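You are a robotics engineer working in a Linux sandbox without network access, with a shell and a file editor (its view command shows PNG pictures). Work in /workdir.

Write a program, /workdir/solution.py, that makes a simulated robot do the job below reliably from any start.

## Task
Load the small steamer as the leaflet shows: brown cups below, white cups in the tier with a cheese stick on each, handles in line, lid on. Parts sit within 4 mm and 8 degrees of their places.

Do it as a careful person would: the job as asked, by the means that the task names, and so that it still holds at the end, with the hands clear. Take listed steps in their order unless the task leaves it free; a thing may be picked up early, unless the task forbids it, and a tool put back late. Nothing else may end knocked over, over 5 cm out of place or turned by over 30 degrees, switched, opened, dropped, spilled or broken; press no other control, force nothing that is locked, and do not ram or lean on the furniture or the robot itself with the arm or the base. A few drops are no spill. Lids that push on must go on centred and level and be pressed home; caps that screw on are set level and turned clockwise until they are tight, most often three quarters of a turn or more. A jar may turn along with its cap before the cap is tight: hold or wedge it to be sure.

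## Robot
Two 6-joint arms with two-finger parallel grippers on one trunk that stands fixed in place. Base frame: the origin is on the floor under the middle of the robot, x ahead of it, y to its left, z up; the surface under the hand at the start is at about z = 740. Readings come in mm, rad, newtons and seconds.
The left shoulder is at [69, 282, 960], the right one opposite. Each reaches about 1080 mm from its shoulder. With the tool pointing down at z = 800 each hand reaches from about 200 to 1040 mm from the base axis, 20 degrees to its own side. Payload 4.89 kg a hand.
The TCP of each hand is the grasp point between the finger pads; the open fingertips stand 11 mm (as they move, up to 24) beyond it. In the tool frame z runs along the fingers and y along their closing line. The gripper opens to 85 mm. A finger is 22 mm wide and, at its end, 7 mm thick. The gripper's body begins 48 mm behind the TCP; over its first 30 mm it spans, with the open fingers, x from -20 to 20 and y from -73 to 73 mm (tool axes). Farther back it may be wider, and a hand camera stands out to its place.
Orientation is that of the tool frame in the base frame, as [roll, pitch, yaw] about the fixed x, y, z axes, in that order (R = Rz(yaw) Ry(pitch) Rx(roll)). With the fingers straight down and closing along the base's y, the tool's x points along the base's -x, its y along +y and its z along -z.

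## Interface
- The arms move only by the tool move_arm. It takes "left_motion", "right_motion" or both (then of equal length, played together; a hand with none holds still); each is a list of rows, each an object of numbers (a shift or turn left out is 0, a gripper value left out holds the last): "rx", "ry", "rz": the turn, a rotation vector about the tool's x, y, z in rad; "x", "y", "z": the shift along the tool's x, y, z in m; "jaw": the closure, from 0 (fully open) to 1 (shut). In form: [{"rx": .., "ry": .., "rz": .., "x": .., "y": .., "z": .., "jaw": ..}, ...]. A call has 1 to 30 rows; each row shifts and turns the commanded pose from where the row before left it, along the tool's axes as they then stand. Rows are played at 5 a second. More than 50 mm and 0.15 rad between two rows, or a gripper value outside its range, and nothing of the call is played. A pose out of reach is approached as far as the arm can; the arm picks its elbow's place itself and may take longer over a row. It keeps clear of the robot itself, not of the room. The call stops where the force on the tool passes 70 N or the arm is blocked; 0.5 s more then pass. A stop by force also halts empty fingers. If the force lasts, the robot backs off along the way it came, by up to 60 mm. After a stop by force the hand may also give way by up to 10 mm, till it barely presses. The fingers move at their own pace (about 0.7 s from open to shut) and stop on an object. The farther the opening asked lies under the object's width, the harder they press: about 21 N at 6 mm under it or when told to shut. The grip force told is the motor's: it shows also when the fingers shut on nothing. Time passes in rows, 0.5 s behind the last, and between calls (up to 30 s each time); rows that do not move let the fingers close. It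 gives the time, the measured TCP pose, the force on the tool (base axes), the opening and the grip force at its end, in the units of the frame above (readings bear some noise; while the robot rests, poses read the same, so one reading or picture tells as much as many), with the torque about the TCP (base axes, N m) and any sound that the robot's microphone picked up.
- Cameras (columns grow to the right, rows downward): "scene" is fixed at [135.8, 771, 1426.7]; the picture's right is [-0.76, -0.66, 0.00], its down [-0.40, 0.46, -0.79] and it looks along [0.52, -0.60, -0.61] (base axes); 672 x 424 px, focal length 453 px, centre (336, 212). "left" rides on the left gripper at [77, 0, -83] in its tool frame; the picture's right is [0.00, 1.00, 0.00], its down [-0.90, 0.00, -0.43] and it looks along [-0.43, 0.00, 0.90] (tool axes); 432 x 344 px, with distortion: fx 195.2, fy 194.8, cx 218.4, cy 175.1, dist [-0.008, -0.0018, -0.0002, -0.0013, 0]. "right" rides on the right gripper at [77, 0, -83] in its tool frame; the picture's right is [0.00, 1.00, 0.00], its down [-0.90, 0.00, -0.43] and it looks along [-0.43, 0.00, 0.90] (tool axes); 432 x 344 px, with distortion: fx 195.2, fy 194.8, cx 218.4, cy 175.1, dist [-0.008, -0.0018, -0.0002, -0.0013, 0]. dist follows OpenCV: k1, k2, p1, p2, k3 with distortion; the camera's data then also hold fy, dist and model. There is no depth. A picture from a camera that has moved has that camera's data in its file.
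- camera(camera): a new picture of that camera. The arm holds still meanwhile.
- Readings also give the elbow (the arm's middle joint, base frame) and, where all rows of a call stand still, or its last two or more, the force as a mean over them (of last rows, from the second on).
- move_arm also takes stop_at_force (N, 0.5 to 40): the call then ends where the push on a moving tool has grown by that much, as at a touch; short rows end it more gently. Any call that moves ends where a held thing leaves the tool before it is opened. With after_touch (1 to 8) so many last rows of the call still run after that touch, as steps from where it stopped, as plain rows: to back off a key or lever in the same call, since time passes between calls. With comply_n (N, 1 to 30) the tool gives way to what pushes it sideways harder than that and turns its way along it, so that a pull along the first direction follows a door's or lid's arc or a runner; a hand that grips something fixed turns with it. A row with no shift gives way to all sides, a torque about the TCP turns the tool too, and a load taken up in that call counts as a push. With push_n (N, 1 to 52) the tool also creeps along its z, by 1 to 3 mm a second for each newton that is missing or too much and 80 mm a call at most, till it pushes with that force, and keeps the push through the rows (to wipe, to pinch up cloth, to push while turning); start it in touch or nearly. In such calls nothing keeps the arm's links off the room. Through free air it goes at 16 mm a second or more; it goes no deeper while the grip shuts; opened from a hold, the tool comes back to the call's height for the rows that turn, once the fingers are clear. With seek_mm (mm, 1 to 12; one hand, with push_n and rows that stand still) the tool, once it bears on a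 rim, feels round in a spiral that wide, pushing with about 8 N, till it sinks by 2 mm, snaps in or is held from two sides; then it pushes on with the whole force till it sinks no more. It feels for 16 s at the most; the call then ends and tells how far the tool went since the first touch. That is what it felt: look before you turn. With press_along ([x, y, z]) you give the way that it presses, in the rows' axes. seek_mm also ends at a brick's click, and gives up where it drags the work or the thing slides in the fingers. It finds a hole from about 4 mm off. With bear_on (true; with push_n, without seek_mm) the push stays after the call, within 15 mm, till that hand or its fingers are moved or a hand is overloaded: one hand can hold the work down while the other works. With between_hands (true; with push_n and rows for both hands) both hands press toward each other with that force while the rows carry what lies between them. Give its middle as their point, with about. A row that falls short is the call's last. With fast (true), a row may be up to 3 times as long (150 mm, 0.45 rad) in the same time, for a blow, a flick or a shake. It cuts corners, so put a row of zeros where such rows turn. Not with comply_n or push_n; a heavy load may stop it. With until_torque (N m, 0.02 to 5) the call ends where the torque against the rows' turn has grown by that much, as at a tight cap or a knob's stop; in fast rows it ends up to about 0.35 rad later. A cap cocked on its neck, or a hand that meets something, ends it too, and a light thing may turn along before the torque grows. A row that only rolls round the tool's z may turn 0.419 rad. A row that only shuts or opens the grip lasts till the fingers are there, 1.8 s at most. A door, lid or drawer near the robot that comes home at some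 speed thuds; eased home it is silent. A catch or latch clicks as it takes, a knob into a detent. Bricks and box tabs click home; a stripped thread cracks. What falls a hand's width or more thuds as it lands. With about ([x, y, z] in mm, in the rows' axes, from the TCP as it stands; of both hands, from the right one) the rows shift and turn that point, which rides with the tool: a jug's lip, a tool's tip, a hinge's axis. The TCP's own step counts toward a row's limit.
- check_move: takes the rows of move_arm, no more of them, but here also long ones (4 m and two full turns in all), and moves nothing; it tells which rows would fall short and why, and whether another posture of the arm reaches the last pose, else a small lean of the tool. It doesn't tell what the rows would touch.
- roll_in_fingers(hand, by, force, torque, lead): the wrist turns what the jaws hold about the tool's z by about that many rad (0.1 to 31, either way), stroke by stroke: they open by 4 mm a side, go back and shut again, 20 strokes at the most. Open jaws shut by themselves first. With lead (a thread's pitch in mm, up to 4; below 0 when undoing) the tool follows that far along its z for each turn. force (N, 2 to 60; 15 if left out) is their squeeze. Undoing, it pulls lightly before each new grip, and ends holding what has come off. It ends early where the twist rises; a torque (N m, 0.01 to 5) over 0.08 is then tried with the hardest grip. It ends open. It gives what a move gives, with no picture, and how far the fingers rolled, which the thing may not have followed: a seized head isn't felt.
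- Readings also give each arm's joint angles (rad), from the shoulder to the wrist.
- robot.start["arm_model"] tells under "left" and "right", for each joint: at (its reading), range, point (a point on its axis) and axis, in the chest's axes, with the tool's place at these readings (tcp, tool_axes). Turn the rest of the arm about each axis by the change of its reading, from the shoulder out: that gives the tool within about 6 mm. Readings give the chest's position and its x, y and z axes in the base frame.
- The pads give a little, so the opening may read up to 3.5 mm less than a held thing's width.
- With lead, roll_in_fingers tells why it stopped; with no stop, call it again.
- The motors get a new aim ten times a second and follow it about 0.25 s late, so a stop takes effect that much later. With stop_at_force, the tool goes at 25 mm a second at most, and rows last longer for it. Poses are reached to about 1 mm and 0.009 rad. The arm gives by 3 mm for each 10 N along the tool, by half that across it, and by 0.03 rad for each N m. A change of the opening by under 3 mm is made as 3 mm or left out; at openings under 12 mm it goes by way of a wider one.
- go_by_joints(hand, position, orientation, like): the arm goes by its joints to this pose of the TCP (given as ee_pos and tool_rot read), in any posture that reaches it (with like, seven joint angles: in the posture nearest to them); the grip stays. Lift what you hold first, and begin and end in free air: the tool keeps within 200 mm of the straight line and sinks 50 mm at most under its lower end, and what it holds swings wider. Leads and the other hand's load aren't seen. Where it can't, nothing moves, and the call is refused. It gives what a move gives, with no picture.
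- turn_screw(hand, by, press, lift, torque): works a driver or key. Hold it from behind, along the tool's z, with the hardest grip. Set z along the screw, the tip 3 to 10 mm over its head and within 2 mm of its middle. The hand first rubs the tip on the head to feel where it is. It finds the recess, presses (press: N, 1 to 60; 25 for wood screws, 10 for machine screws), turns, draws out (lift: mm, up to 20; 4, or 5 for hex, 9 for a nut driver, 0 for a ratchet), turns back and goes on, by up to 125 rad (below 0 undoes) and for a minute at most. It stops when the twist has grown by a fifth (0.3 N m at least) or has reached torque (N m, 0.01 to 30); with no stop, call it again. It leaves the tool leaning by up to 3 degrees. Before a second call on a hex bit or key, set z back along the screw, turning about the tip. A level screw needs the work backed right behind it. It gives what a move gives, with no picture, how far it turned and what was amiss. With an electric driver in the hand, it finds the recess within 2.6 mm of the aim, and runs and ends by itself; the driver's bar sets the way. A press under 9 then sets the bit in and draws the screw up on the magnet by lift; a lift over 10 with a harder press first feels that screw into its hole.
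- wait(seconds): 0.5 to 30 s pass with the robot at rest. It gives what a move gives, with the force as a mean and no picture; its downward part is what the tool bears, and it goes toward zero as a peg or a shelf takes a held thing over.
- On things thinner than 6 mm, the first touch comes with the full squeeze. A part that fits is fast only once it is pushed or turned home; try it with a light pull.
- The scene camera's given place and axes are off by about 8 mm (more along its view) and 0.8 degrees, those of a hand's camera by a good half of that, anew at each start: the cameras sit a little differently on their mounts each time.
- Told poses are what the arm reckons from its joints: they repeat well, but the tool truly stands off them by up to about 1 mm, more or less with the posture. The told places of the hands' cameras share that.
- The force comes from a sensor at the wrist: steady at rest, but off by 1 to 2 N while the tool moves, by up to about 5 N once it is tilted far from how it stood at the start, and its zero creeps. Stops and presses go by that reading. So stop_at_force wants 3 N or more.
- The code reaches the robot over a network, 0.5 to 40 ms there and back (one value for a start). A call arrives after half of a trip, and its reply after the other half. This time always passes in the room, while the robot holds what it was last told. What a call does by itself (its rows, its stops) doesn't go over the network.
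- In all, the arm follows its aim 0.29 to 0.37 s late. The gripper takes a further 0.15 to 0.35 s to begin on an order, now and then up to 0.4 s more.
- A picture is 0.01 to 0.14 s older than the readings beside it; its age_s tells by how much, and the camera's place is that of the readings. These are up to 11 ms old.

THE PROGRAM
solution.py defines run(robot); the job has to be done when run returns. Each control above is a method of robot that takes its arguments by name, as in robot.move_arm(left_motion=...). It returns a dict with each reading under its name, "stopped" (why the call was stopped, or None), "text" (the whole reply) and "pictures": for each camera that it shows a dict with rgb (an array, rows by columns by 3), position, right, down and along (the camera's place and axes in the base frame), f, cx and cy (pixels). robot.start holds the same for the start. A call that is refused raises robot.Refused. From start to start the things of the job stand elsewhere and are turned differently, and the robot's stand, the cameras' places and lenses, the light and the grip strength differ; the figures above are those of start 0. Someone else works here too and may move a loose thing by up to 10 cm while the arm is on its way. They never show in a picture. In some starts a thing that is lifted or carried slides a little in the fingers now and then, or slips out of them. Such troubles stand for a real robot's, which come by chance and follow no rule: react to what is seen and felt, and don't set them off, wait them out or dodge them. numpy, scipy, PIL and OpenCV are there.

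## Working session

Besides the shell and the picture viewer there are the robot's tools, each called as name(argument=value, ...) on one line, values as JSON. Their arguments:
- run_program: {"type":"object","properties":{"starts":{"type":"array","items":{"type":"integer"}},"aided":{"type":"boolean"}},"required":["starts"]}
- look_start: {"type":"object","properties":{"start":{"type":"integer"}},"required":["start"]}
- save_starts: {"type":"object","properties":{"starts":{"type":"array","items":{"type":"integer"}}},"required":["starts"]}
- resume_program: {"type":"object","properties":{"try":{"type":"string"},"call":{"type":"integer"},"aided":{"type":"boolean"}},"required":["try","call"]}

Start 0 reads:
time_s: 0.0
left_ee_pos: [669.6, 325.3, 1076.2]
left_tool_rot: [3.141, 0.0, -3.141]
left_ft_force: [0.0, 0.0, 0.0]
left_moment: [0.0, 0.0, 0.0]
left_opening: 85.0
left_grip_force: 0.0
left_joint angles: [-0.065, 0.271, 0.0, 1.431, 1.702, 1.571, -0.065]
left_elbow: [173.9, 420.0, 1370.0]
right_ee_pos: [539.8, -149.6, 1104.8]
right_tool_rot: [3.141, 0.0, -3.141]
right_ft_force: [0.0, 0.0, 0.0]
right_moment: [0.0, 0.0, 0.0]
right_opening: 85.0
right_grip_force: 0.0
right_joint angles: [0.267, 0.103, 0.0, 1.559, 1.662, 1.571, 0.267]
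right_elbow: [101.0, -402.0, 1383.1]
chest position: [0.1, -0.0, 960.1]
chest axes: [[1.0, 0.0, 0.0], [0.0, 1.0, 0.0], [0.0, 0.0, 1.0]]
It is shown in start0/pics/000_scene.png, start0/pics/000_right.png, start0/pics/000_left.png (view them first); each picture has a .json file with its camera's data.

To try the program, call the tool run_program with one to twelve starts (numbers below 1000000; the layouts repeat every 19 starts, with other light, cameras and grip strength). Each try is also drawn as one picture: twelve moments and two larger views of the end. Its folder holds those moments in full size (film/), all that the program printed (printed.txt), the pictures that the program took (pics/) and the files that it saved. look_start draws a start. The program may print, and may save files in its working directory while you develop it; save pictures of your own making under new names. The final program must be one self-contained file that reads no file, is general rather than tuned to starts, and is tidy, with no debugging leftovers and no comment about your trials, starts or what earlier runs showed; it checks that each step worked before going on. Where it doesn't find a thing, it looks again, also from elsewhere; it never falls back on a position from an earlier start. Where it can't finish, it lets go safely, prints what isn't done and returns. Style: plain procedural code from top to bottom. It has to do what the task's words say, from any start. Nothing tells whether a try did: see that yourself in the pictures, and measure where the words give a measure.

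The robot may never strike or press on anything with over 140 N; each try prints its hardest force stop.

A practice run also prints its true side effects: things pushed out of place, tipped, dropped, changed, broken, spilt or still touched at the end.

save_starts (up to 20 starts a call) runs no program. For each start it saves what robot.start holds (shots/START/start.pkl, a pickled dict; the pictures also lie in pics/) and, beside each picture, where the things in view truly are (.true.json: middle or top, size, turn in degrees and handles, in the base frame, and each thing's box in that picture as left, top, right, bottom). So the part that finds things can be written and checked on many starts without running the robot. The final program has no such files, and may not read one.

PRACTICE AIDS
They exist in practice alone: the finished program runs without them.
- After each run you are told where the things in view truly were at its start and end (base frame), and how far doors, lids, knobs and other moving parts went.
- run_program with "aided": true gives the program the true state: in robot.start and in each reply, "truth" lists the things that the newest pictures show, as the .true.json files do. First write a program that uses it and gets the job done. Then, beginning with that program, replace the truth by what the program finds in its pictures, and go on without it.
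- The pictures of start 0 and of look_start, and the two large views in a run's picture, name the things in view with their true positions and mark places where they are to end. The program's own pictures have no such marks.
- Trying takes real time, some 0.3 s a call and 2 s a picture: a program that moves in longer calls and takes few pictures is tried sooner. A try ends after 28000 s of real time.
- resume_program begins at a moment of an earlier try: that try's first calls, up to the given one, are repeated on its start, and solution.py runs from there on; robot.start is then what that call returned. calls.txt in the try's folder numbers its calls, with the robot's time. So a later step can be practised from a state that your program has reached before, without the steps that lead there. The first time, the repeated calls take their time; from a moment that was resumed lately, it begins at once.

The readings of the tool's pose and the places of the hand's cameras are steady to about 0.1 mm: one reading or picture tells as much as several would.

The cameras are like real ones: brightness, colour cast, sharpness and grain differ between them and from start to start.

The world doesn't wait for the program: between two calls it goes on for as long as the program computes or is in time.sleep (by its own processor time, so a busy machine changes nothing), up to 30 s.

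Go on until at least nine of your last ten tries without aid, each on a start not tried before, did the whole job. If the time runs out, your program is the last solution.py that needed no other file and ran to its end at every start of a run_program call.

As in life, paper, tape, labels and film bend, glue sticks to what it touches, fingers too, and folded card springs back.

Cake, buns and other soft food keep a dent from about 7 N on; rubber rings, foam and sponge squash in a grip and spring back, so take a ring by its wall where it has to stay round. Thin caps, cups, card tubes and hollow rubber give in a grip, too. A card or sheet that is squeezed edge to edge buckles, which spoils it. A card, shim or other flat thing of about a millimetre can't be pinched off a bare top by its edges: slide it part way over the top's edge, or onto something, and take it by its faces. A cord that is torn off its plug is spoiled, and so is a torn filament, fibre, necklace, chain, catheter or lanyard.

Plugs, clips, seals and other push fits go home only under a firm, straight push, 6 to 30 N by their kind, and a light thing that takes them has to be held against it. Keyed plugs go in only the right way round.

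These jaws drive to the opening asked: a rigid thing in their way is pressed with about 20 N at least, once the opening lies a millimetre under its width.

```bash
cd /workdir; ls -laR . | head -50; cat start0/pics/*.json; nproc; free -g; python3 -c "import cv2, scipy, numpy; print(cv2.__version__, scipy.__version__, numpy.__version__)"
```

```text
.:
total 16
drwxr-xr-x  4 agent agent 4096 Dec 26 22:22 .
drwxr-xr-x 22 root  root  4096 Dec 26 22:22 ..
drwxr-xr-x  2 agent agent 4096 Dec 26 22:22 pics
drwxr-xr-x  3 agent agent 4096 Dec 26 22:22 start0

./pics:
total 8
drwxr-xr-x 2 agent agent 4096 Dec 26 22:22 .
drwxr-xr-x 4 agent agent 4096 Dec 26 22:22 ..

./start0:
total 12
drwxr-xr-x 3 agent agent 4096 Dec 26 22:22 .
drwxr-xr-x 4 agent agent 4096 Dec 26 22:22 ..
drwxr-xr-x 2 agent agent 4096 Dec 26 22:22 pics

./start0/pics:
total 924
drwxr-xr-x 2 agent agent   4096 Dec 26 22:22 .
drwxr-xr-x 3 agent agent   4096 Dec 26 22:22 ..
-rw-r--r-- 1 agent agent    273 Jan  1  1970 000_left.json
-rw-r--r-- 1 agent agent 253776 Jan  1  1970 000_left.png
-rw-r--r-- 1 agent agent    276 Jan  1  1970 000_right.json
-rw-r--r-- 1 agent agent 238215 Jan  1  1970 000_right.png
-rw-r--r-- 1 agent agent    197 Jan  1  1970 000_scene.json
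-rw-r--r-- 1 agent agent 426957 Jan  1  1970 000_scene.png
{"position": [593.9, 324.5, 1158.8], "right": [-0.0019, 1.0, -0.0021], "down": [0.9025, 0.0026, 0.4307], "along": [0.4307, -0.001, -0.9025], "f": 195.2, "cx": 218.4, "cy": 175.1, "fy": 194.8, "dist": [-0.008, -0.0018, -0.0002, -0.0013, 0], "model": "radial", "age_s": 0.03}{"position": [462.5, -148.8, 1187.8], "right": [-0.0028, 1.0, -0.0023], "down": [0.9029, 0.0036, 0.4296], "along": [0.4296, -0.0009, -0.9029], "f": 195.2, "cx": 218.4, "cy": 175.1, "fy": 194.8, "dist": [-0.008, -0.0018, -0.0002, -0.0013, 0], "model": "radial", "age_s": 0.046}{"position": [135.8, 771.0, 1426.7], "right": [-0.7553, -0.6554, 0.0], "down": [-0.3993, 0.4602, -0.7929], "along": [0.5197, -0.5989, -0.6093], "f": 453.1, "cx": 336.0, "cy": 212.0, "age_s": 0.029}2
               total        used        free      shared  buff/cache   available
Mem:               3           0           3           0           0           3
Swap:              0           0           0
4.12.0 1.16.1 2.3.5
```

View /workdir/start0/pics/000_scene.png

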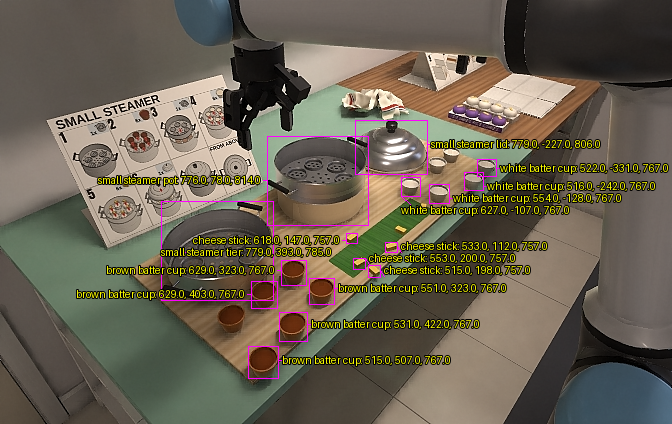

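View /workdir/start0/pics/000_right.png

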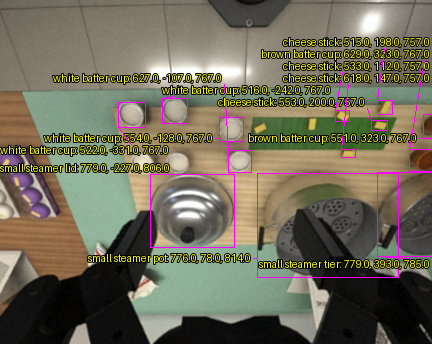

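View /workdir/start0/pics/000_left.png

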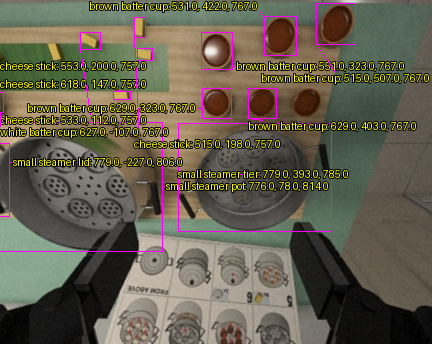

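save_starts(starts=[0,1,2,3,4,5,6,7,8,9,10,11,12,13,14,15,16,17,18])

```text
shots/0: start.pkl, pics/000_scene.true.json, pics/000_right.true.json, pics/000_left.true.json
shots/1: start.pkl, pics/000_scene.true.json, pics/000_right.true.json, pics/000_left.true.json
shots/2: start.pkl, pics/000_scene.true.json, pics/000_right.true.json, pics/000_left.true.json
shots/3: start.pkl, pics/000_scene.true.json, pics/000_right.true.json, pics/000_left.true.json
shots/4: start.pkl, pics/000_scene.true.json, pics/000_right.true.json, pics/000_left.true.json
shots/5: start.pkl, pics/000_scene.true.json, pics/000_right.true.json, pics/000_left.true.json
shots/6: start.pkl, pics/000_scene.true.json, pics/000_right.true.json, pics/000_left.true.json
shots/7: start.pkl, pics/000_scene.true.json, pics/000_right.true.json, pics/000_left.true.json
shots/8: start.pkl, pics/000_scene.true.json, pics/000_right.true.json, pics/000_left.true.json
shots/9: start.pkl, pics/000_scene.true.json, pics/000_right.true.json, pics/000_left.true.json
shots/10: start.pkl, pics/000_scene.true.json, pics/000_right.true.json, pics/000_left.true.json
shots/11: start.pkl, pics/000_scene.true.json, pics/000_right.true.json, pics/000_left.true.json
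shots/12: start.pkl, pics/000_scene.true.json, pics/000_right.true.json, pics/000_left.true.json
shots/13: start.pkl, pics/000_scene.true.json, pics/000_right.true.json, pics/000_left.true.json
shots/14: start.pkl, pics/000_scene.true.json, pics/000_right.true.json, pics/000_left.true.json
shots/15: start.pkl, pics/000_scene.true.json, pics/000_right.true.json, pics/000_left.true.json
shots/16: start.pkl, pics/000_scene.true.json, pics/000_right.true.json, pics/000_left.true.json
shots/17: start.pkl, pics/000_scene.true.json, pics/000_right.true.json, pics/000_left.true.json
shots/18: start.pkl, pics/000_scene.true.json, pics/000_right.true.json, pics/000_left.true.json
```

```bash
cd /workdir; ls shots/0 shots/0/pics; cat shots/0/pics/000_scene.true.json; echo; python3 -c "
import pickle
d=pickle.load(open('shots/0/start.pkl','rb'))
for k,v in d.items():
    if k=='pictures':
        for c,p in v.items(): print(c,{a:(b if a!='rgb' else b.shape) for a,b in p.items()})
    else: print(k,repr(v))
"
```

```text
shots/0:
pics
start.pkl

shots/0/pics:
000_left.json
000_left.png
000_left.true.json
000_right.json
000_right.png
000_right.true.json
000_scene.json
000_scene.png
000_scene.true.json
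{"time_s": 0.0, "things": [{"name": "small steamer pot", "centre": [776.0, 78.0, 814.0], "size": [296.0, 221.0, 125.0], "yaw": -90.0, "tilt": 0, "foot_top_z": [752.0, 877.0], "box": [267, 136, 368, 225]}, {"name": "small steamer tier", "centre": [779.0, 393.0, 785.0], "size": [296.0, 221.0, 66.0], "yaw": -68.0, "tilt": 0, "foot_top_z": [752.0, 818.0], "box": [161, 201, 273, 300]}, {"name": "small steamer lid", "centre": [779.0, -227.0, 806.0], "size": [222.0, 222.0, 109.0], "yaw": -90.0, "tilt": 0, "foot_top_z": [752.0, 861.0], "box": [355, 120, 427, 174]}, {"name": "brown batter cup", "centre": [551.0, 323.0, 767.0], "size": [48.0, 48.0, 30.0], "yaw": -90.0, "tilt": 0, "foot_top_z": [752.0, 782.0], "box": [309, 278, 334, 304]}, {"name": "white batter cup", "centre": [554.0, -128.0, 767.0], "size": [48.0, 48.0, 30.0], "yaw": -50.0, "tilt": 0, "foot_top_z": [752.0, 782.0], "box": [429, 184, 449, 203]}, {"name": "cheese stick", "centre": [553.0, 200.0, 757.0], "size": [13.0, 24.0, 11.0], "yaw": -11.0, "tilt": 0, "foot_top_z": [752.0, 763.0], "box": [353, 258, 365, 269]}, {"name": "brown batter cup", "centre": [531.0, 422.0, 767.0], "size": [48.0, 48.0, 30.0], "yaw": -95.0, "tilt": 0, "foot_top_z": [752.0, 782.0], "box": [279, 312, 307, 341]}, {"name": "white batter cup", "centre": [516.0, -242.0, 767.0], "size": [48.0, 48.0, 30.0], "yaw": 36.0, "tilt": 0, "foot_top_z": [752.0, 782.0], "box": [464, 172, 483, 190]}, {"name": "cheese stick", "centre": [618.0, 147.0, 757.0], "size": [13.0, 24.0, 11.0], "yaw": -2.0, "tilt": 0, "foot_top_z": [752.0, 763.0], "box": [346, 233, 357, 243]}, {"name": "brown batter cup", "centre": [515.0, 507.0, 767.0], "size": [48.0, 48.0, 30.0], "yaw": -131.0, "tilt": 0, "foot_top_z": [752.0, 782.0], "box": [248, 346, 278, 378]}, {"name": "white batter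 cup", "centre": [522.0, -331.0, 767.0], "size": [48.0, 48.0, 30.0], "yaw": -92.0, "tilt": 0, "foot_top_z": [752.0, 782.0], "box": [477, 159, 496, 176]}, {"name": "cheese stick", "centre": [533.0, 112.0, 757.0], "size": [13.0, 24.0, 11.0], "yaw": -27.0, "tilt": 0, "foot_top_z": [752.0, 763.0], "box": [385, 242, 397, 252]}, {"name": "brown batter cup", "centre": [629.0, 323.0, 767.0], "size": [48.0, 48.0, 30.0], "yaw": -90.0, "tilt": 0, "foot_top_z": [752.0, 782.0], "box": [281, 260, 306, 285]}, {"name": "white batter cup", "centre": [627.0, -107.0, 767.0], "size": [48.0, 48.0, 30.0], "yaw": 85.0, "tilt": 0, "foot_top_z": [752.0, 782.0], "box": [401, 177, 420, 196]}, {"name": "cheese stick", "centre": [515.0, 198.0, 757.0], "size": [13.0, 24.0, 11.0], "yaw": -102.0, "tilt": 0, "foot_top_z": [752.0, 763.0], "box": [368, 265, 380, 277]}, {"name": "brown batter cup", "centre": [629.0, 403.0, 767.0], "size": [48.0, 48.0, 30.0], "yaw": -90.0, "tilt": 0, "foot_top_z": [752.0, 782.0], "box": [251, 281, 277, 308]}]}
stopped None
text 'time_s: 0.0\nleft_ee_pos: [669.6, 325.3, 1076.2]\nleft_tool_rot: [3.141, 0.0, -3.141]\nleft_ft_force: [0.0, 0.0, 0.0]\nleft_moment: [0.0, 0.0, 0.0]\nleft_opening: 85.0\nleft_grip_force: 0.0\nleft_joint angles: [-0.065, 0.271, 0.0, 1.431, 1.702, 1.571, -0.065]\nleft_elbow: [173.9, 420.0, 1370.0]\nright_ee_pos: [539.8, -149.6, 1104.8]\nright_tool_rot: [3.141, 0.0, -3.141]\nright_ft_force: [0.0, 0.0, 0.0]\nright_moment: [0.0, 0.0, 0.0]\nright_opening: 85.0\nright_grip_force: 0.0\nright_joint angles: [0.267, 0.103, 0.0, 1.559, 1.662, 1.571, 0.267]\nright_elbow: [101.0, -402.0, 1383.1]\nchest position: [0.1, -0.0, 960.1]\nchest axes: [[1.0, 0.0, 0.0], [0.0, 1.0, 0.0], [0.0, 0.0, 1.0]]'
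time_s 0.0
left_ee_pos [669.6, 325.3, 1076.2]
left_tool_rot [3.141, 0.0, -3.141]
left_ft_force [0.0, 0.0, 0.0]
left_moment [0.0, 0.0, 0.0]
left_opening 85.0
left_grip_force 0.0
left_joint angles [-0.065, 0.271, 0.0, 1.431, 1.702, 1.571, -0.065]
left_elbow [173.9, 420.0, 1370.0]
right_ee_pos [539.8, -149.6, 1104.8]
right_tool_rot [3.141, 0.0, -3.141]
right_ft_force [0.0, 0.0, 0.0]
right_moment [0.0, 0.0, 0.0]
right_opening 85.0
right_grip_force 0.0
right_joint angles [0.267, 0.103, 0.0, 1.559, 1.662, 1.571, 0.267]
right_elbow [101.0, -402.0, 1383.1]
chest position [0.1, -0.0, 960.1]
chest axes [[1.0, 0.0, 0.0], [0.0, 1.0, 0.0], [0.0, 0.0, 1.0]]
scene {'position': array([ 135.8,  771. , 1426.7]), 'right': array([-0.7553, -0.6554,  0.    ]), 'down': array([-0.3993,  0.4602, -0.7929]), 'along': array([ 0.5197, -0.5989, -0.6093]), 'f': 453.1, 'cx': 336.0, 'cy': 212.0, 'age_s': 0.029, 'rgb': (424, 672, 3)}
right {'position': array([ 462.5, -148.8, 1187.8]), 'right': array([-0.0028,  1.    , -0.0023]), 'down': array([0.9029, 0.0036, 0.4296]), 'along': array([ 4.296e-01, -9.000e-04, -9.029e-01]), 'f': 195.2, 'cx': 218.4, 'cy': 175.1, 'fy': 194.8, 'dist': array([-0.008 , -0.0018, -0.0002, -0.0013,  0.    ]), 'model': 'radial', 'age_s': 0.046, 'rgb': (344, 432, 3)}
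left {'position': array([ 593.9,  324.5, 1158.8]), 'right': array([-0.0019,  1.    , -0.0021]), 'down': array([0.9025, 0.0026, 0.4307]), 'along': array([ 0.4307, -0.001 , -0.9025]), 'f': 195.2, 'cx': 218.4, 'cy': 175.1, 'fy': 194.8, 'dist': array([-0.008 , -0.0018, -0.0002, -0.0013,  0.    ]), 'model': 'radial', 'age_s': 0.03, 'rgb': (344, 432, 3)}
arm_model {'left': {'at': [-0.06475, 0.27035, 0.0, 1.43169, 1.70222, 1.57045, -0.06475], 'range': [[-2.96706, 2.96706], [-1.65806, 1.95477], [0.0, 0.0], [0.03491, 2.86234], [-1.15192, 4.76475], [-2.96706, 2.96706], [-3.05433, 3.05433]], 'point': [[60.0, 420.0, 0.0], [68.9, 282.3, 0.0], [68.9, 282.3, 0.0], [173.7, 420.4, 409.6], [561.6, 445.5, 358.3], [569.8, 318.8, 358.3], [669.6, 325.2, 258.3]], 'axis': [[0.0, 0.0, -1.0], [-0.0647, 0.9979, 0.0], [0.0, 0.0, 0.0], [-0.0647, 0.9979, 0.0], [0.0647, -0.9979, 0.0], [0.9979, 0.0647, 0.0002], [-0.0002, 0.0003, 1.0]], 'slides': [False, False, False, False, False, False, False], 'tcp': [669.6, 325.2, 116.2], 'tool_axes': [[-1.0, -0.0001, -0.0002], [-0.0001, 1.0, -0.0003], [0.0002, -0.0003, -1.0]]}, 'right': {'at': [0.26756, 0.10385, 0.0, 1.5584, 1.6612, 1.57115, 0.26669], 'range': [[-2.96706, 2.96706], [-1.65806, 1.95477], [0.0, 0.0], [0.03491, 2.86234], [-1.15192, 4.76475], [-2.96706, 2.96706], [-3.05433, 3.05433]], 'point': [[60.0, -420.0, 0.0], [23.5, -286.9, 0.0], [23.5, -286.9, 0.0], [100.6, -401.6, 422.7], [477.1, -298.4, 386.9], [443.5, -175.9, 386.9], [539.9, -149.5, 286.9]], 'axis': [[0.0, 0.0, 1.0], [-0.2644, 0.9644, 0.0], [0.0, 0.0, 0.0], [-0.2644, 0.9644, 0.0], [0.2644, -0.9644, 0.0], [-0.9644, -0.2644, 0.001], [-0.0008, -0.0006, -1.0]], 'slides': [False, False, False, False, False, False, False], 'tcp': [539.8, -149.6, 144.8], 'tool_axes': [[-1.0, -0.0008, 0.0008], [-0.0008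, 1.0, -0.0006], [-0.0008, -0.0006, -1.0]]}}
```

```bash
cd /workdir; python3 -c "
import pickle,cv2,numpy as np
d=pickle.load(open('shots/0/start.pkl','rb'))
im=d['pictures']['scene']['rgb'][:,:,::-1]
cv2.imwrite('v_scene.png',cv2.resize(im,None,fx=2.5,fy=2.5,interpolation=cv2.INTER_CUBIC))
cv2.imwrite('v_leaf.png',cv2.resize(im[65:255,40:280],None,fx=6,fy=6,interpolation=cv2.INTER_CUBIC))
"
```

```text
(no output)
```

View /workdir/v_scene.png

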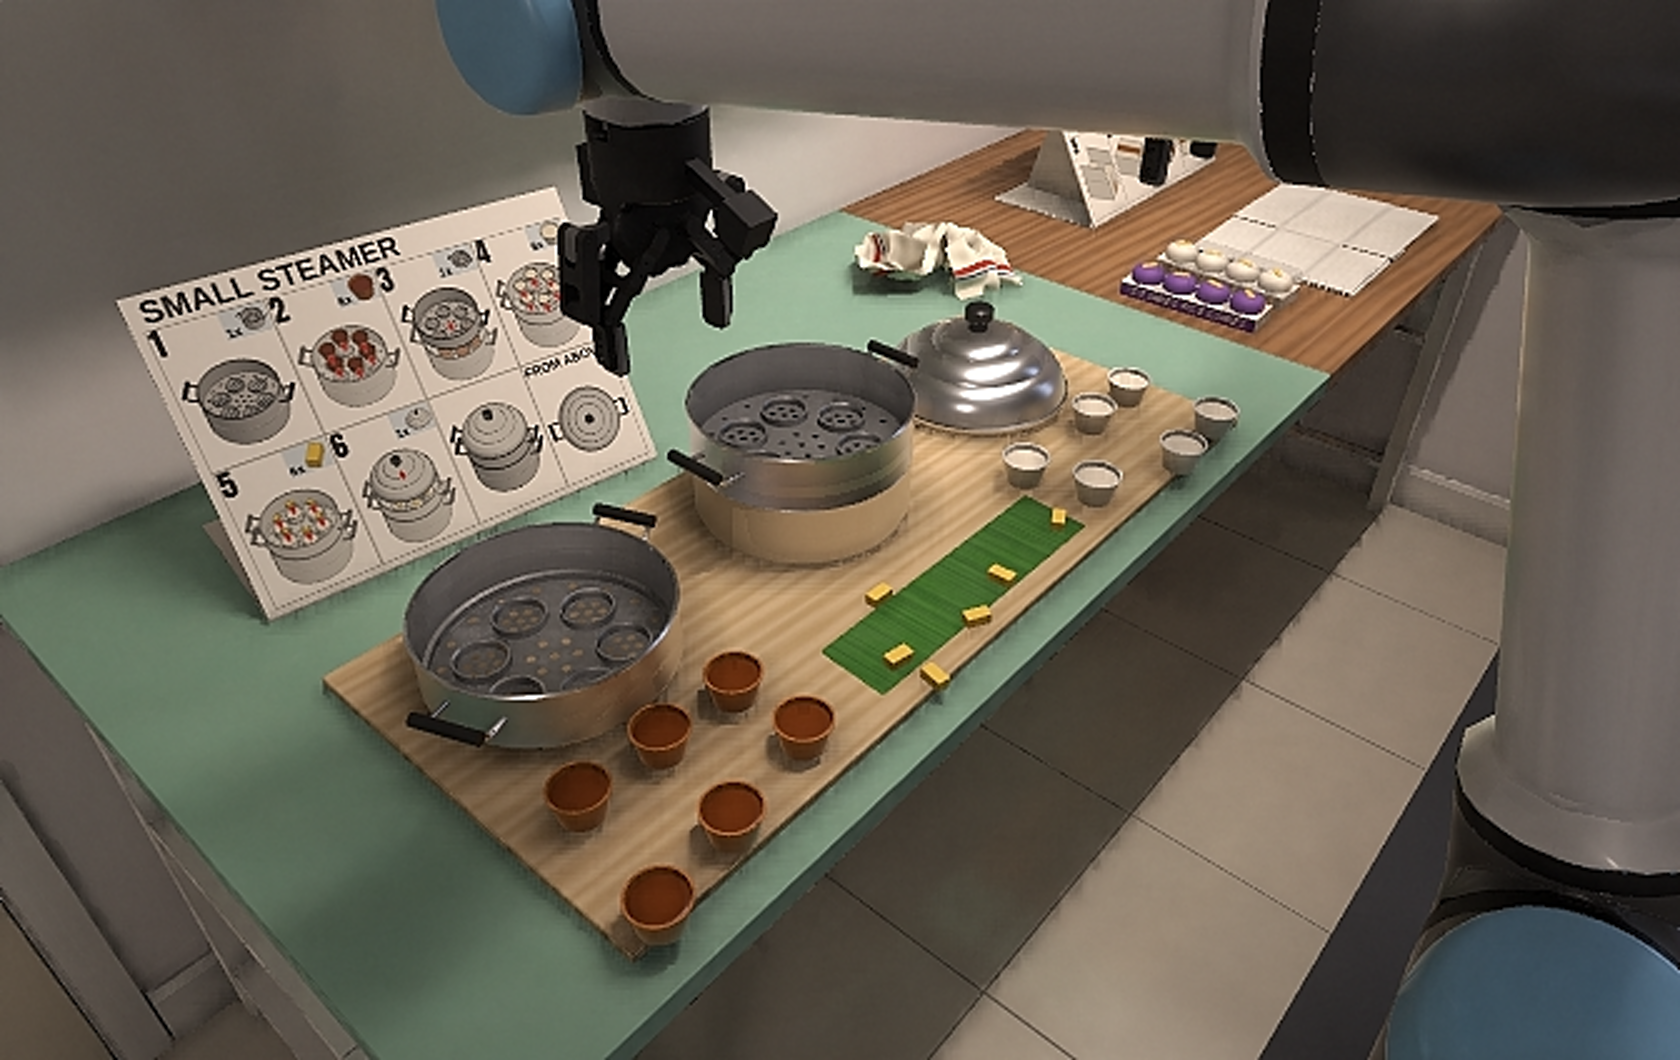

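View /workdir/v_leaf.png

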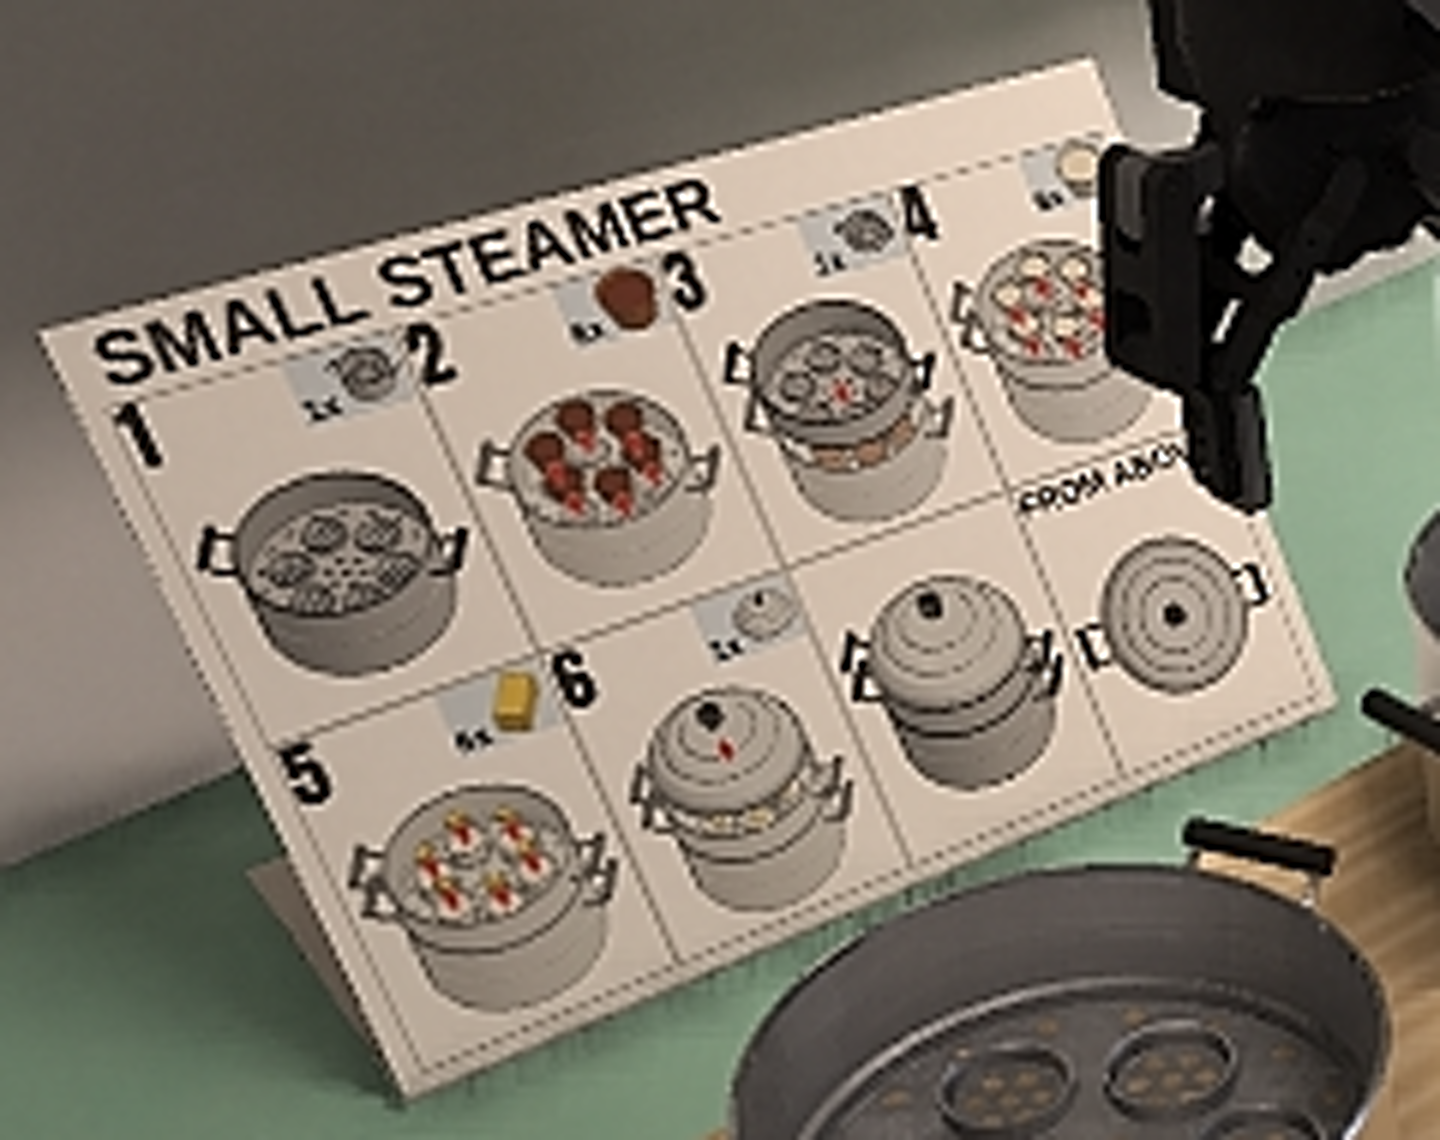

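```bash
cd /workdir; python3 -c "
import pickle,cv2,numpy as np,json
ims=[]
for s in range(19):
    d=pickle.load(open(f'shots/{s}/start.pkl','rb'))
    im=d['scene']['rgb'][:,:,::-1].copy() if 'scene' in d else d['pictures']['scene']['rgb'][:,:,::-1].copy()
    cv2.putText(im,str(s),(10,30),0,1,(0,255,255),2)
    ims.append(im)
    print(s,d['left_ee_pos'],d['right_ee_pos'],d['chest position'],d['left_tool_rot'], im.shape)
    seen=[]
    for c in ['scene','left','right']:
        for t in json.load(open(f'shots/{s}/pics/000_{c}.true.json'))['things']:
            k=(t['name'],tuple(t['centre']),t['yaw'],tuple(t['size']),tuple(t['foot_top_z']))
            if k not in seen: seen.append(k)
    for k in sorted(seen):
        if s<3 or 'steamer' in k[0]: print('   ',k)
ims.append(ims[0]*0)
for j in range(0,20,6):
    g=ims[j:j+6]
    while len(g)<6: g.append(ims[-1])
    cv2.imwrite(f'v_all{j//6}.png',np.vstack([np.hstack(g[0:2]),np.hstack(g[2:4]),np.hstack(g[4:6])]))
"
```

```text
0 [669.6, 325.3, 1076.2] [539.8, -149.6, 1104.8] [0.1, -0.0, 960.1] [3.141, 0.0, -3.141] (424, 672, 3)
    ('brown batter cup', (515.0, 507.0, 767.0), -131.0, (48.0, 48.0, 30.0), (752.0, 782.0))
    ('brown batter cup', (531.0, 422.0, 767.0), -95.0, (48.0, 48.0, 30.0), (752.0, 782.0))
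    ('brown batter cup', (551.0, 323.0, 767.0), -90.0, (48.0, 48.0, 30.0), (752.0, 782.0))
    ('brown batter cup', (629.0, 323.0, 767.0), -90.0, (48.0, 48.0, 30.0), (752.0, 782.0))
    ('brown batter cup', (629.0, 403.0, 767.0), -90.0, (48.0, 48.0, 30.0), (752.0, 782.0))
    ('cheese stick', (515.0, 198.0, 757.0), -102.0, (13.0, 24.0, 11.0), (752.0, 763.0))
    ('cheese stick', (533.0, 112.0, 757.0), -27.0, (13.0, 24.0, 11.0), (752.0, 763.0))
    ('cheese stick', (553.0, 200.0, 757.0), -11.0, (13.0, 24.0, 11.0), (752.0, 763.0))
    ('cheese stick', (618.0, 147.0, 757.0), -2.0, (13.0, 24.0, 11.0), (752.0, 763.0))
    ('small steamer lid', (779.0, -227.0, 806.0), -90.0, (222.0, 222.0, 109.0), (752.0, 861.0))
    ('small steamer pot', (776.0, 78.0, 814.0), -90.0, (296.0, 221.0, 125.0), (752.0, 877.0))
    ('small steamer tier', (779.0, 393.0, 785.0), -68.0, (296.0, 221.0, 66.0), (752.0, 818.0))
    ('white batter cup', (516.0, -242.0, 767.0), 36.0, (48.0, 48.0, 30.0), (752.0, 782.0))
    ('white batter cup', (522.0, -331.0, 767.0), -92.0, (48.0, 48.0, 30.0), (752.0, 782.0))
    ('white batter cup', (554.0, -128.0, 767.0), -50.0, (48.0, 48.0, 30.0), (752.0, 782.0))
    ('white batter cup', (627.0, -107.0, 767.0), 85.0, (48.0, 48.0, 30.0), (752.0, 782.0))
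1 [636.5, 346.0, 1030.3] [527.3, -190.3, 1046.6] [-0.1, -0.0, 960.1] [3.142, 0.0, 3.141] (424, 672, 3)
    ('brown batter cup', (623.0, 390.0, 767.0), -25.0, (48.0, 48.0, 30.0), (752.0, 782.0))
    ('brown batter cup', (651.0, 483.0, 767.0), -90.0, (48.0, 48.0, 30.0), (752.0, 782.0))
    ('brown batter cup', (655.0, 304.0, 767.0), -78.0, (48.0, 48.0, 30.0), (752.0, 782.0))
    ('brown batter cup', (729.0, 323.0, 767.0), -90.0, (48.0, 48.0, 30.0), (752.0, 782.0))
    ('brown batter cup', (729.0, 403.0, 767.0), -90.0, (48.0, 48.0, 30.0), (752.0, 782.0))
    ('cheese stick', (671.0, -46.0, 757.0), 160.0, (13.0, 24.0, 11.0), (752.0, 763.0))
    ('cheese stick', (676.0, 2.0, 757.0), -136.0, (13.0, 24.0, 11.0), (752.0, 763.0))
    ('cheese stick', (734.0, 127.0, 757.0), -43.0, (13.0, 24.0, 11.0), (752.0, 763.0))
    ('cheese stick', (734.0, 182.0, 757.0), -157.0, (13.0, 24.0, 11.0), (752.0, 763.0))
    ('small steamer lid', (879.0, -227.0, 806.0), -90.0, (222.0, 222.0, 109.0), (752.0, 861.0))
    ('small steamer pot', (876.0, 78.0, 814.0), -90.0, (296.0, 221.0, 125.0), (752.0, 877.0))
    ('small steamer tier', (879.0, 393.0, 785.0), -68.0, (296.0, 221.0, 66.0), (752.0, 818.0))
    ('white batter cup', (618.0, -105.0, 767.0), 154.0, (48.0, 48.0, 30.0), (752.0, 782.0))
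    ('white batter cup', (651.0, -327.0, 767.0), -90.0, (48.0, 48.0, 30.0), (752.0, 782.0))
    ('white batter cup', (651.0, -247.0, 767.0), -90.0, (48.0, 48.0, 30.0), (752.0, 782.0))
    ('white batter cup', (729.0, -167.0, 767.0), -90.0, (48.0, 48.0, 30.0), (752.0, 782.0))
2 [536.4, 162.3, 1034.3] [626.7, -331.8, 1033.5] [-0.1, -0.1, 959.8] [-3.141, 0.0, 3.141] (424, 672, 3)
    ('brown batter cup', (650.0, 185.0, 767.0), -91.0, (48.0, 48.0, 30.0), (752.0, 782.0))
    ('brown batter cup', (651.0, 265.0, 767.0), -91.0, (48.0, 48.0, 30.0), (752.0, 782.0))
    ('brown batter cup', (651.0, 345.0, 767.0), -91.0, (48.0, 48.0, 30.0), (752.0, 782.0))
    ('brown batter cup', (728.0, 184.0, 767.0), -91.0, (48.0, 48.0, 30.0), (752.0, 782.0))
    ('brown batter cup', (729.0, 264.0, 767.0), -91.0, (48.0, 48.0, 30.0), (752.0, 782.0))
    ('cheese stick', (627.0, -24.0, 757.0), 148.0, (13.0, 24.0, 11.0), (752.0, 763.0))
    ('cheese stick', (665.0, -8.0, 757.0), -99.0, (13.0, 24.0, 11.0), (752.0, 763.0))
    ('cheese stick', (669.0, 125.0, 757.0), -15.0, (13.0, 24.0, 11.0), (752.0, 763.0))
    ('cheese stick', (681.0, -52.0, 757.0), 19.0, (13.0, 24.0, 11.0), (752.0, 763.0))
    ('small steamer lid', (873.0, -368.0, 806.0), -91.0, (222.0, 222.0, 109.0), (752.0, 861.0))
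    ('small steamer pot', (873.0, -62.0, 814.0), -91.0, (296.0, 221.0, 125.0), (752.0, 877.0))
    ('small steamer tier', (879.0, 252.0, 785.0), -69.0, (296.0, 221.0, 66.0), (752.0, 818.0))
    ('white batter cup', (616.0, -477.0, 767.0), -145.0, (48.0, 48.0, 30.0), (752.0, 782.0))
    ('white batter cup', (633.0, -346.0, 767.0), 83.0, (48.0, 48.0, 30.0), (752.0, 782.0))
    ('white batter cup', (649.0, -231.0, 767.0), -7.0, (48.0, 48.0, 30.0), (752.0, 782.0))
    ('white batter cup', (724.0, -306.0, 767.0), -91.0, (48.0, 48.0, 30.0), (752.0, 782.0))
3 [559.7, 198.4, 1128.5] [536.1, -374.7, 1056.6] [-0.2, 0.1, 959.9] [-3.141, 0.0, -3.14] (424, 672, 3)
    ('small steamer lid', (779.0, -327.0, 806.0), -90.0, (222.0, 222.0, 109.0), (752.0, 861.0))
    ('small steamer pot', (865.0, -72.0, 814.0), 177.0, (296.0, 221.0, 125.0), (752.0, 877.0))
    ('small steamer tier', (779.0, 293.0, 785.0), -68.0, (296.0, 221.0, 66.0), (752.0, 818.0))
4 [651.5, 237.2, 1067.7] [534.0, -170.3, 1113.0] [-0.0, -0.0, 960.0] [-3.141, 0.0, -3.14] (424, 672, 3)
    ('small steamer lid', (952.0, -203.0, 806.0), -179.0, (222.0, 222.0, 109.0), (752.0, 861.0))
    ('small steamer pot', (871.0, 78.0, 814.0), -91.0, (296.0, 221.0, 125.0), (752.0, 877.0))
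    ('small steamer tier', (880.0, 393.0, 785.0), -69.0, (296.0, 221.0, 66.0), (752.0, 818.0))
5 [548.2, 116.8, 1114.8] [683.3, -391.7, 1055.1] [0.2, -0.0, 960.1] [3.141, 0.0, -3.141] (424, 672, 3)
    ('small steamer lid', (839.0, -285.0, 806.0), 171.0, (222.0, 222.0, 109.0), (752.0, 861.0))
    ('small steamer pot', (747.0, -11.0, 814.0), -180.0, (296.0, 221.0, 125.0), (752.0, 877.0))
    ('small steamer tier', (779.0, 293.0, 785.0), -68.0, (296.0, 221.0, 66.0), (752.0, 818.0))
6 [613.5, 220.2, 1051.7] [509.3, -234.1, 1092.1] [0.2, -0.1, 960.1] [-3.141, 0.0, -3.14] (424, 672, 3)
    ('small steamer lid', (936.0, -316.0, 806.0), -86.0, (222.0, 222.0, 109.0), (752.0, 861.0))
    ('small steamer pot', (876.0, -22.0, 814.0), -90.0, (296.0, 221.0, 125.0), (752.0, 877.0))
    ('small steamer tier', (879.0, 293.0, 785.0), -68.0, (296.0, 221.0, 66.0), (752.0, 818.0))
7 [622.8, 347.2, 1094.9] [533.8, -172.6, 1110.8] [-0.1, -0.0, 960.2] [-3.14, 0.0, 3.141] (424, 672, 3)
    ('small steamer lid', (829.0, -227.0, 806.0), -90.0, (222.0, 222.0, 109.0), (752.0, 861.0))
    ('small steamer pot', (826.0, 78.0, 814.0), -90.0, (296.0, 221.0, 125.0), (752.0, 877.0))
    ('small steamer tier', (829.0, 393.0, 785.0), -68.0, (296.0, 221.0, 66.0), (752.0, 818.0))
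8 [618.7, 308.6, 1044.6] [612.6, -218.7, 1066.1] [-0.0, -0.1, 960.1] [-3.142, 0.0, 3.141] (424, 672, 3)
    ('small steamer lid', (776.0, -248.0, 806.0), -178.0, (222.0, 222.0, 109.0), (752.0, 861.0))
    ('small steamer pot', (776.0, 78.0, 814.0), -90.0, (296.0, 221.0, 125.0), (752.0, 877.0))
    ('small steamer tier', (779.0, 393.0, 785.0), -68.0, (296.0, 221.0, 66.0), (752.0, 818.0))
9 [514.1, 224.4, 1084.3] [530.7, -181.0, 1112.6] [-0.0, 0.0, 959.8] [3.141, 0.002, 3.142] (424, 672, 3)
    ('small steamer lid', (929.0, -227.0, 806.0), -90.0, (222.0, 222.0, 109.0), (752.0, 861.0))
    ('small steamer pot', (926.0, 78.0, 814.0), -90.0, (296.0, 221.0, 125.0), (752.0, 877.0))
    ('small steamer tier', (929.0, 393.0, 785.0), -68.0, (296.0, 221.0, 66.0), (752.0, 818.0))
10 [669.2, 314.2, 1055.9] [594.6, -301.9, 1061.5] [-0.1, 0.1, 960.1] [3.142, 0.0, 3.141] (424, 672, 3)
    ('small steamer lid', (929.0, -227.0, 806.0), -90.0, (222.0, 222.0, 109.0), (752.0, 861.0))
    ('small steamer pot', (926.0, 78.0, 814.0), -90.0, (296.0, 221.0, 125.0), (752.0, 877.0))
    ('small steamer tier', (929.0, 393.0, 785.0), -68.0, (296.0, 221.0, 66.0), (752.0, 818.0))
11 [530.8, 180.2, 1067.4] [643.3, -241.1, 1072.5] [0.2, -0.0, 960.0] [-3.141, 0.0, 3.142] (424, 672, 3)
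    ('small steamer lid', (829.0, -327.0, 806.0), -90.0, (222.0, 222.0, 109.0), (752.0, 861.0))
    ('small steamer pot', (826.0, -22.0, 814.0), -90.0, (296.0, 221.0, 125.0), (752.0, 877.0))
    ('small steamer tier', (829.0, 293.0, 785.0), -68.0, (296.0, 221.0, 66.0), (752.0, 818.0))
12 [589.7, 111.0, 1103.4] [531.4, -271.9, 1030.5] [0.1, 0.1, 960.1] [3.142, 0.0, 3.141] (424, 672, 3)
    ('small steamer lid', (886.0, -349.0, 806.0), -7.0, (222.0, 222.0, 109.0), (752.0, 861.0))
    ('small steamer pot', (822.0, -64.0, 814.0), -89.0, (296.0, 221.0, 125.0), (752.0, 877.0))
    ('small steamer tier', (821.0, 251.0, 785.0), -67.0, (296.0, 221.0, 66.0), (752.0, 818.0))
13 [659.1, 302.9, 1067.1] [545.4, -128.5, 1065.8] [0.0, -0.1, 959.9] [-3.141, 0.0, 3.141] (424, 672, 3)
    ('small steamer lid', (873.0, -225.0, 806.0), -90.0, (222.0, 222.0, 109.0), (752.0, 861.0))
    ('small steamer pot', (869.0, 80.0, 814.0), -90.0, (296.0, 221.0, 125.0), (752.0, 877.0))
    ('small steamer tier', (872.0, 395.0, 785.0), -68.0, (296.0, 221.0, 66.0), (752.0, 818.0))
14 [686.0, 234.3, 1030.5] [534.7, -168.5, 1043.8] [-0.0, 0.0, 959.9] [3.141, 0.0, -3.142] (424, 672, 3)
    ('small steamer lid', (835.0, -248.0, 806.0), -88.0, (222.0, 222.0, 109.0), (752.0, 861.0))
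    ('small steamer pot', (823.0, 56.0, 814.0), -88.0, (296.0, 221.0, 125.0), (752.0, 877.0))
    ('small steamer tier', (817.0, 371.0, 785.0), -66.0, (296.0, 221.0, 66.0), (752.0, 818.0))
15 [561.0, 322.6, 1112.5] [550.1, -105.3, 1029.4] [-0.0, -0.1, 959.9] [3.142, -0.002, -3.142] (424, 672, 3)
    ('small steamer lid', (879.0, -177.0, 806.0), -90.0, (222.0, 222.0, 109.0), (752.0, 861.0))
    ('small steamer pot', (876.0, 128.0, 814.0), -90.0, (296.0, 221.0, 125.0), (752.0, 877.0))
    ('small steamer tier', (879.0, 443.0, 785.0), -68.0, (296.0, 221.0, 66.0), (752.0, 818.0))
16 [587.5, 265.9, 1121.5] [523.0, -199.7, 1068.9] [-0.2, -0.1, 959.9] [-3.141, 0.0, 3.141] (424, 672, 3)
    ('small steamer lid', (879.0, -277.0, 806.0), -90.0, (222.0, 222.0, 109.0), (752.0, 861.0))
    ('small steamer pot', (876.0, 28.0, 814.0), -90.0, (296.0, 221.0, 125.0), (752.0, 877.0))
    ('small steamer tier', (879.0, 343.0, 785.0), -68.0, (296.0, 221.0, 66.0), (752.0, 818.0))
17 [552.7, 90.5, 1075.9] [575.5, -318.4, 1110.5] [-0.2, -0.0, 960.1] [3.141, -0.002, -3.142] (424, 672, 3)
    ('small steamer lid', (970.0, -352.0, 806.0), 95.0, (222.0, 222.0, 109.0), (752.0, 861.0))
    ('small steamer pot', (876.0, -72.0, 814.0), -90.0, (296.0, 221.0, 125.0), (752.0, 877.0))
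    ('small steamer tier', (879.0, 243.0, 785.0), -68.0, (296.0, 221.0, 66.0), (752.0, 818.0))
18 [513.1, 226.7, 1098.9] [673.5, -281.0, 1033.1] [0.0, -0.1, 960.0] [3.14, 0.002, -3.142] (424, 672, 3)
    ('small steamer lid', (879.0, -227.0, 806.0), -90.0, (222.0, 222.0, 109.0), (752.0, 861.0))
    ('small steamer pot', (876.0, 78.0, 814.0), -90.0, (296.0, 221.0, 125.0), (752.0, 877.0))
    ('small steamer tier', (879.0, 393.0, 785.0), -68.0, (296.0, 221.0, 66.0), (752.0, 818.0))
```

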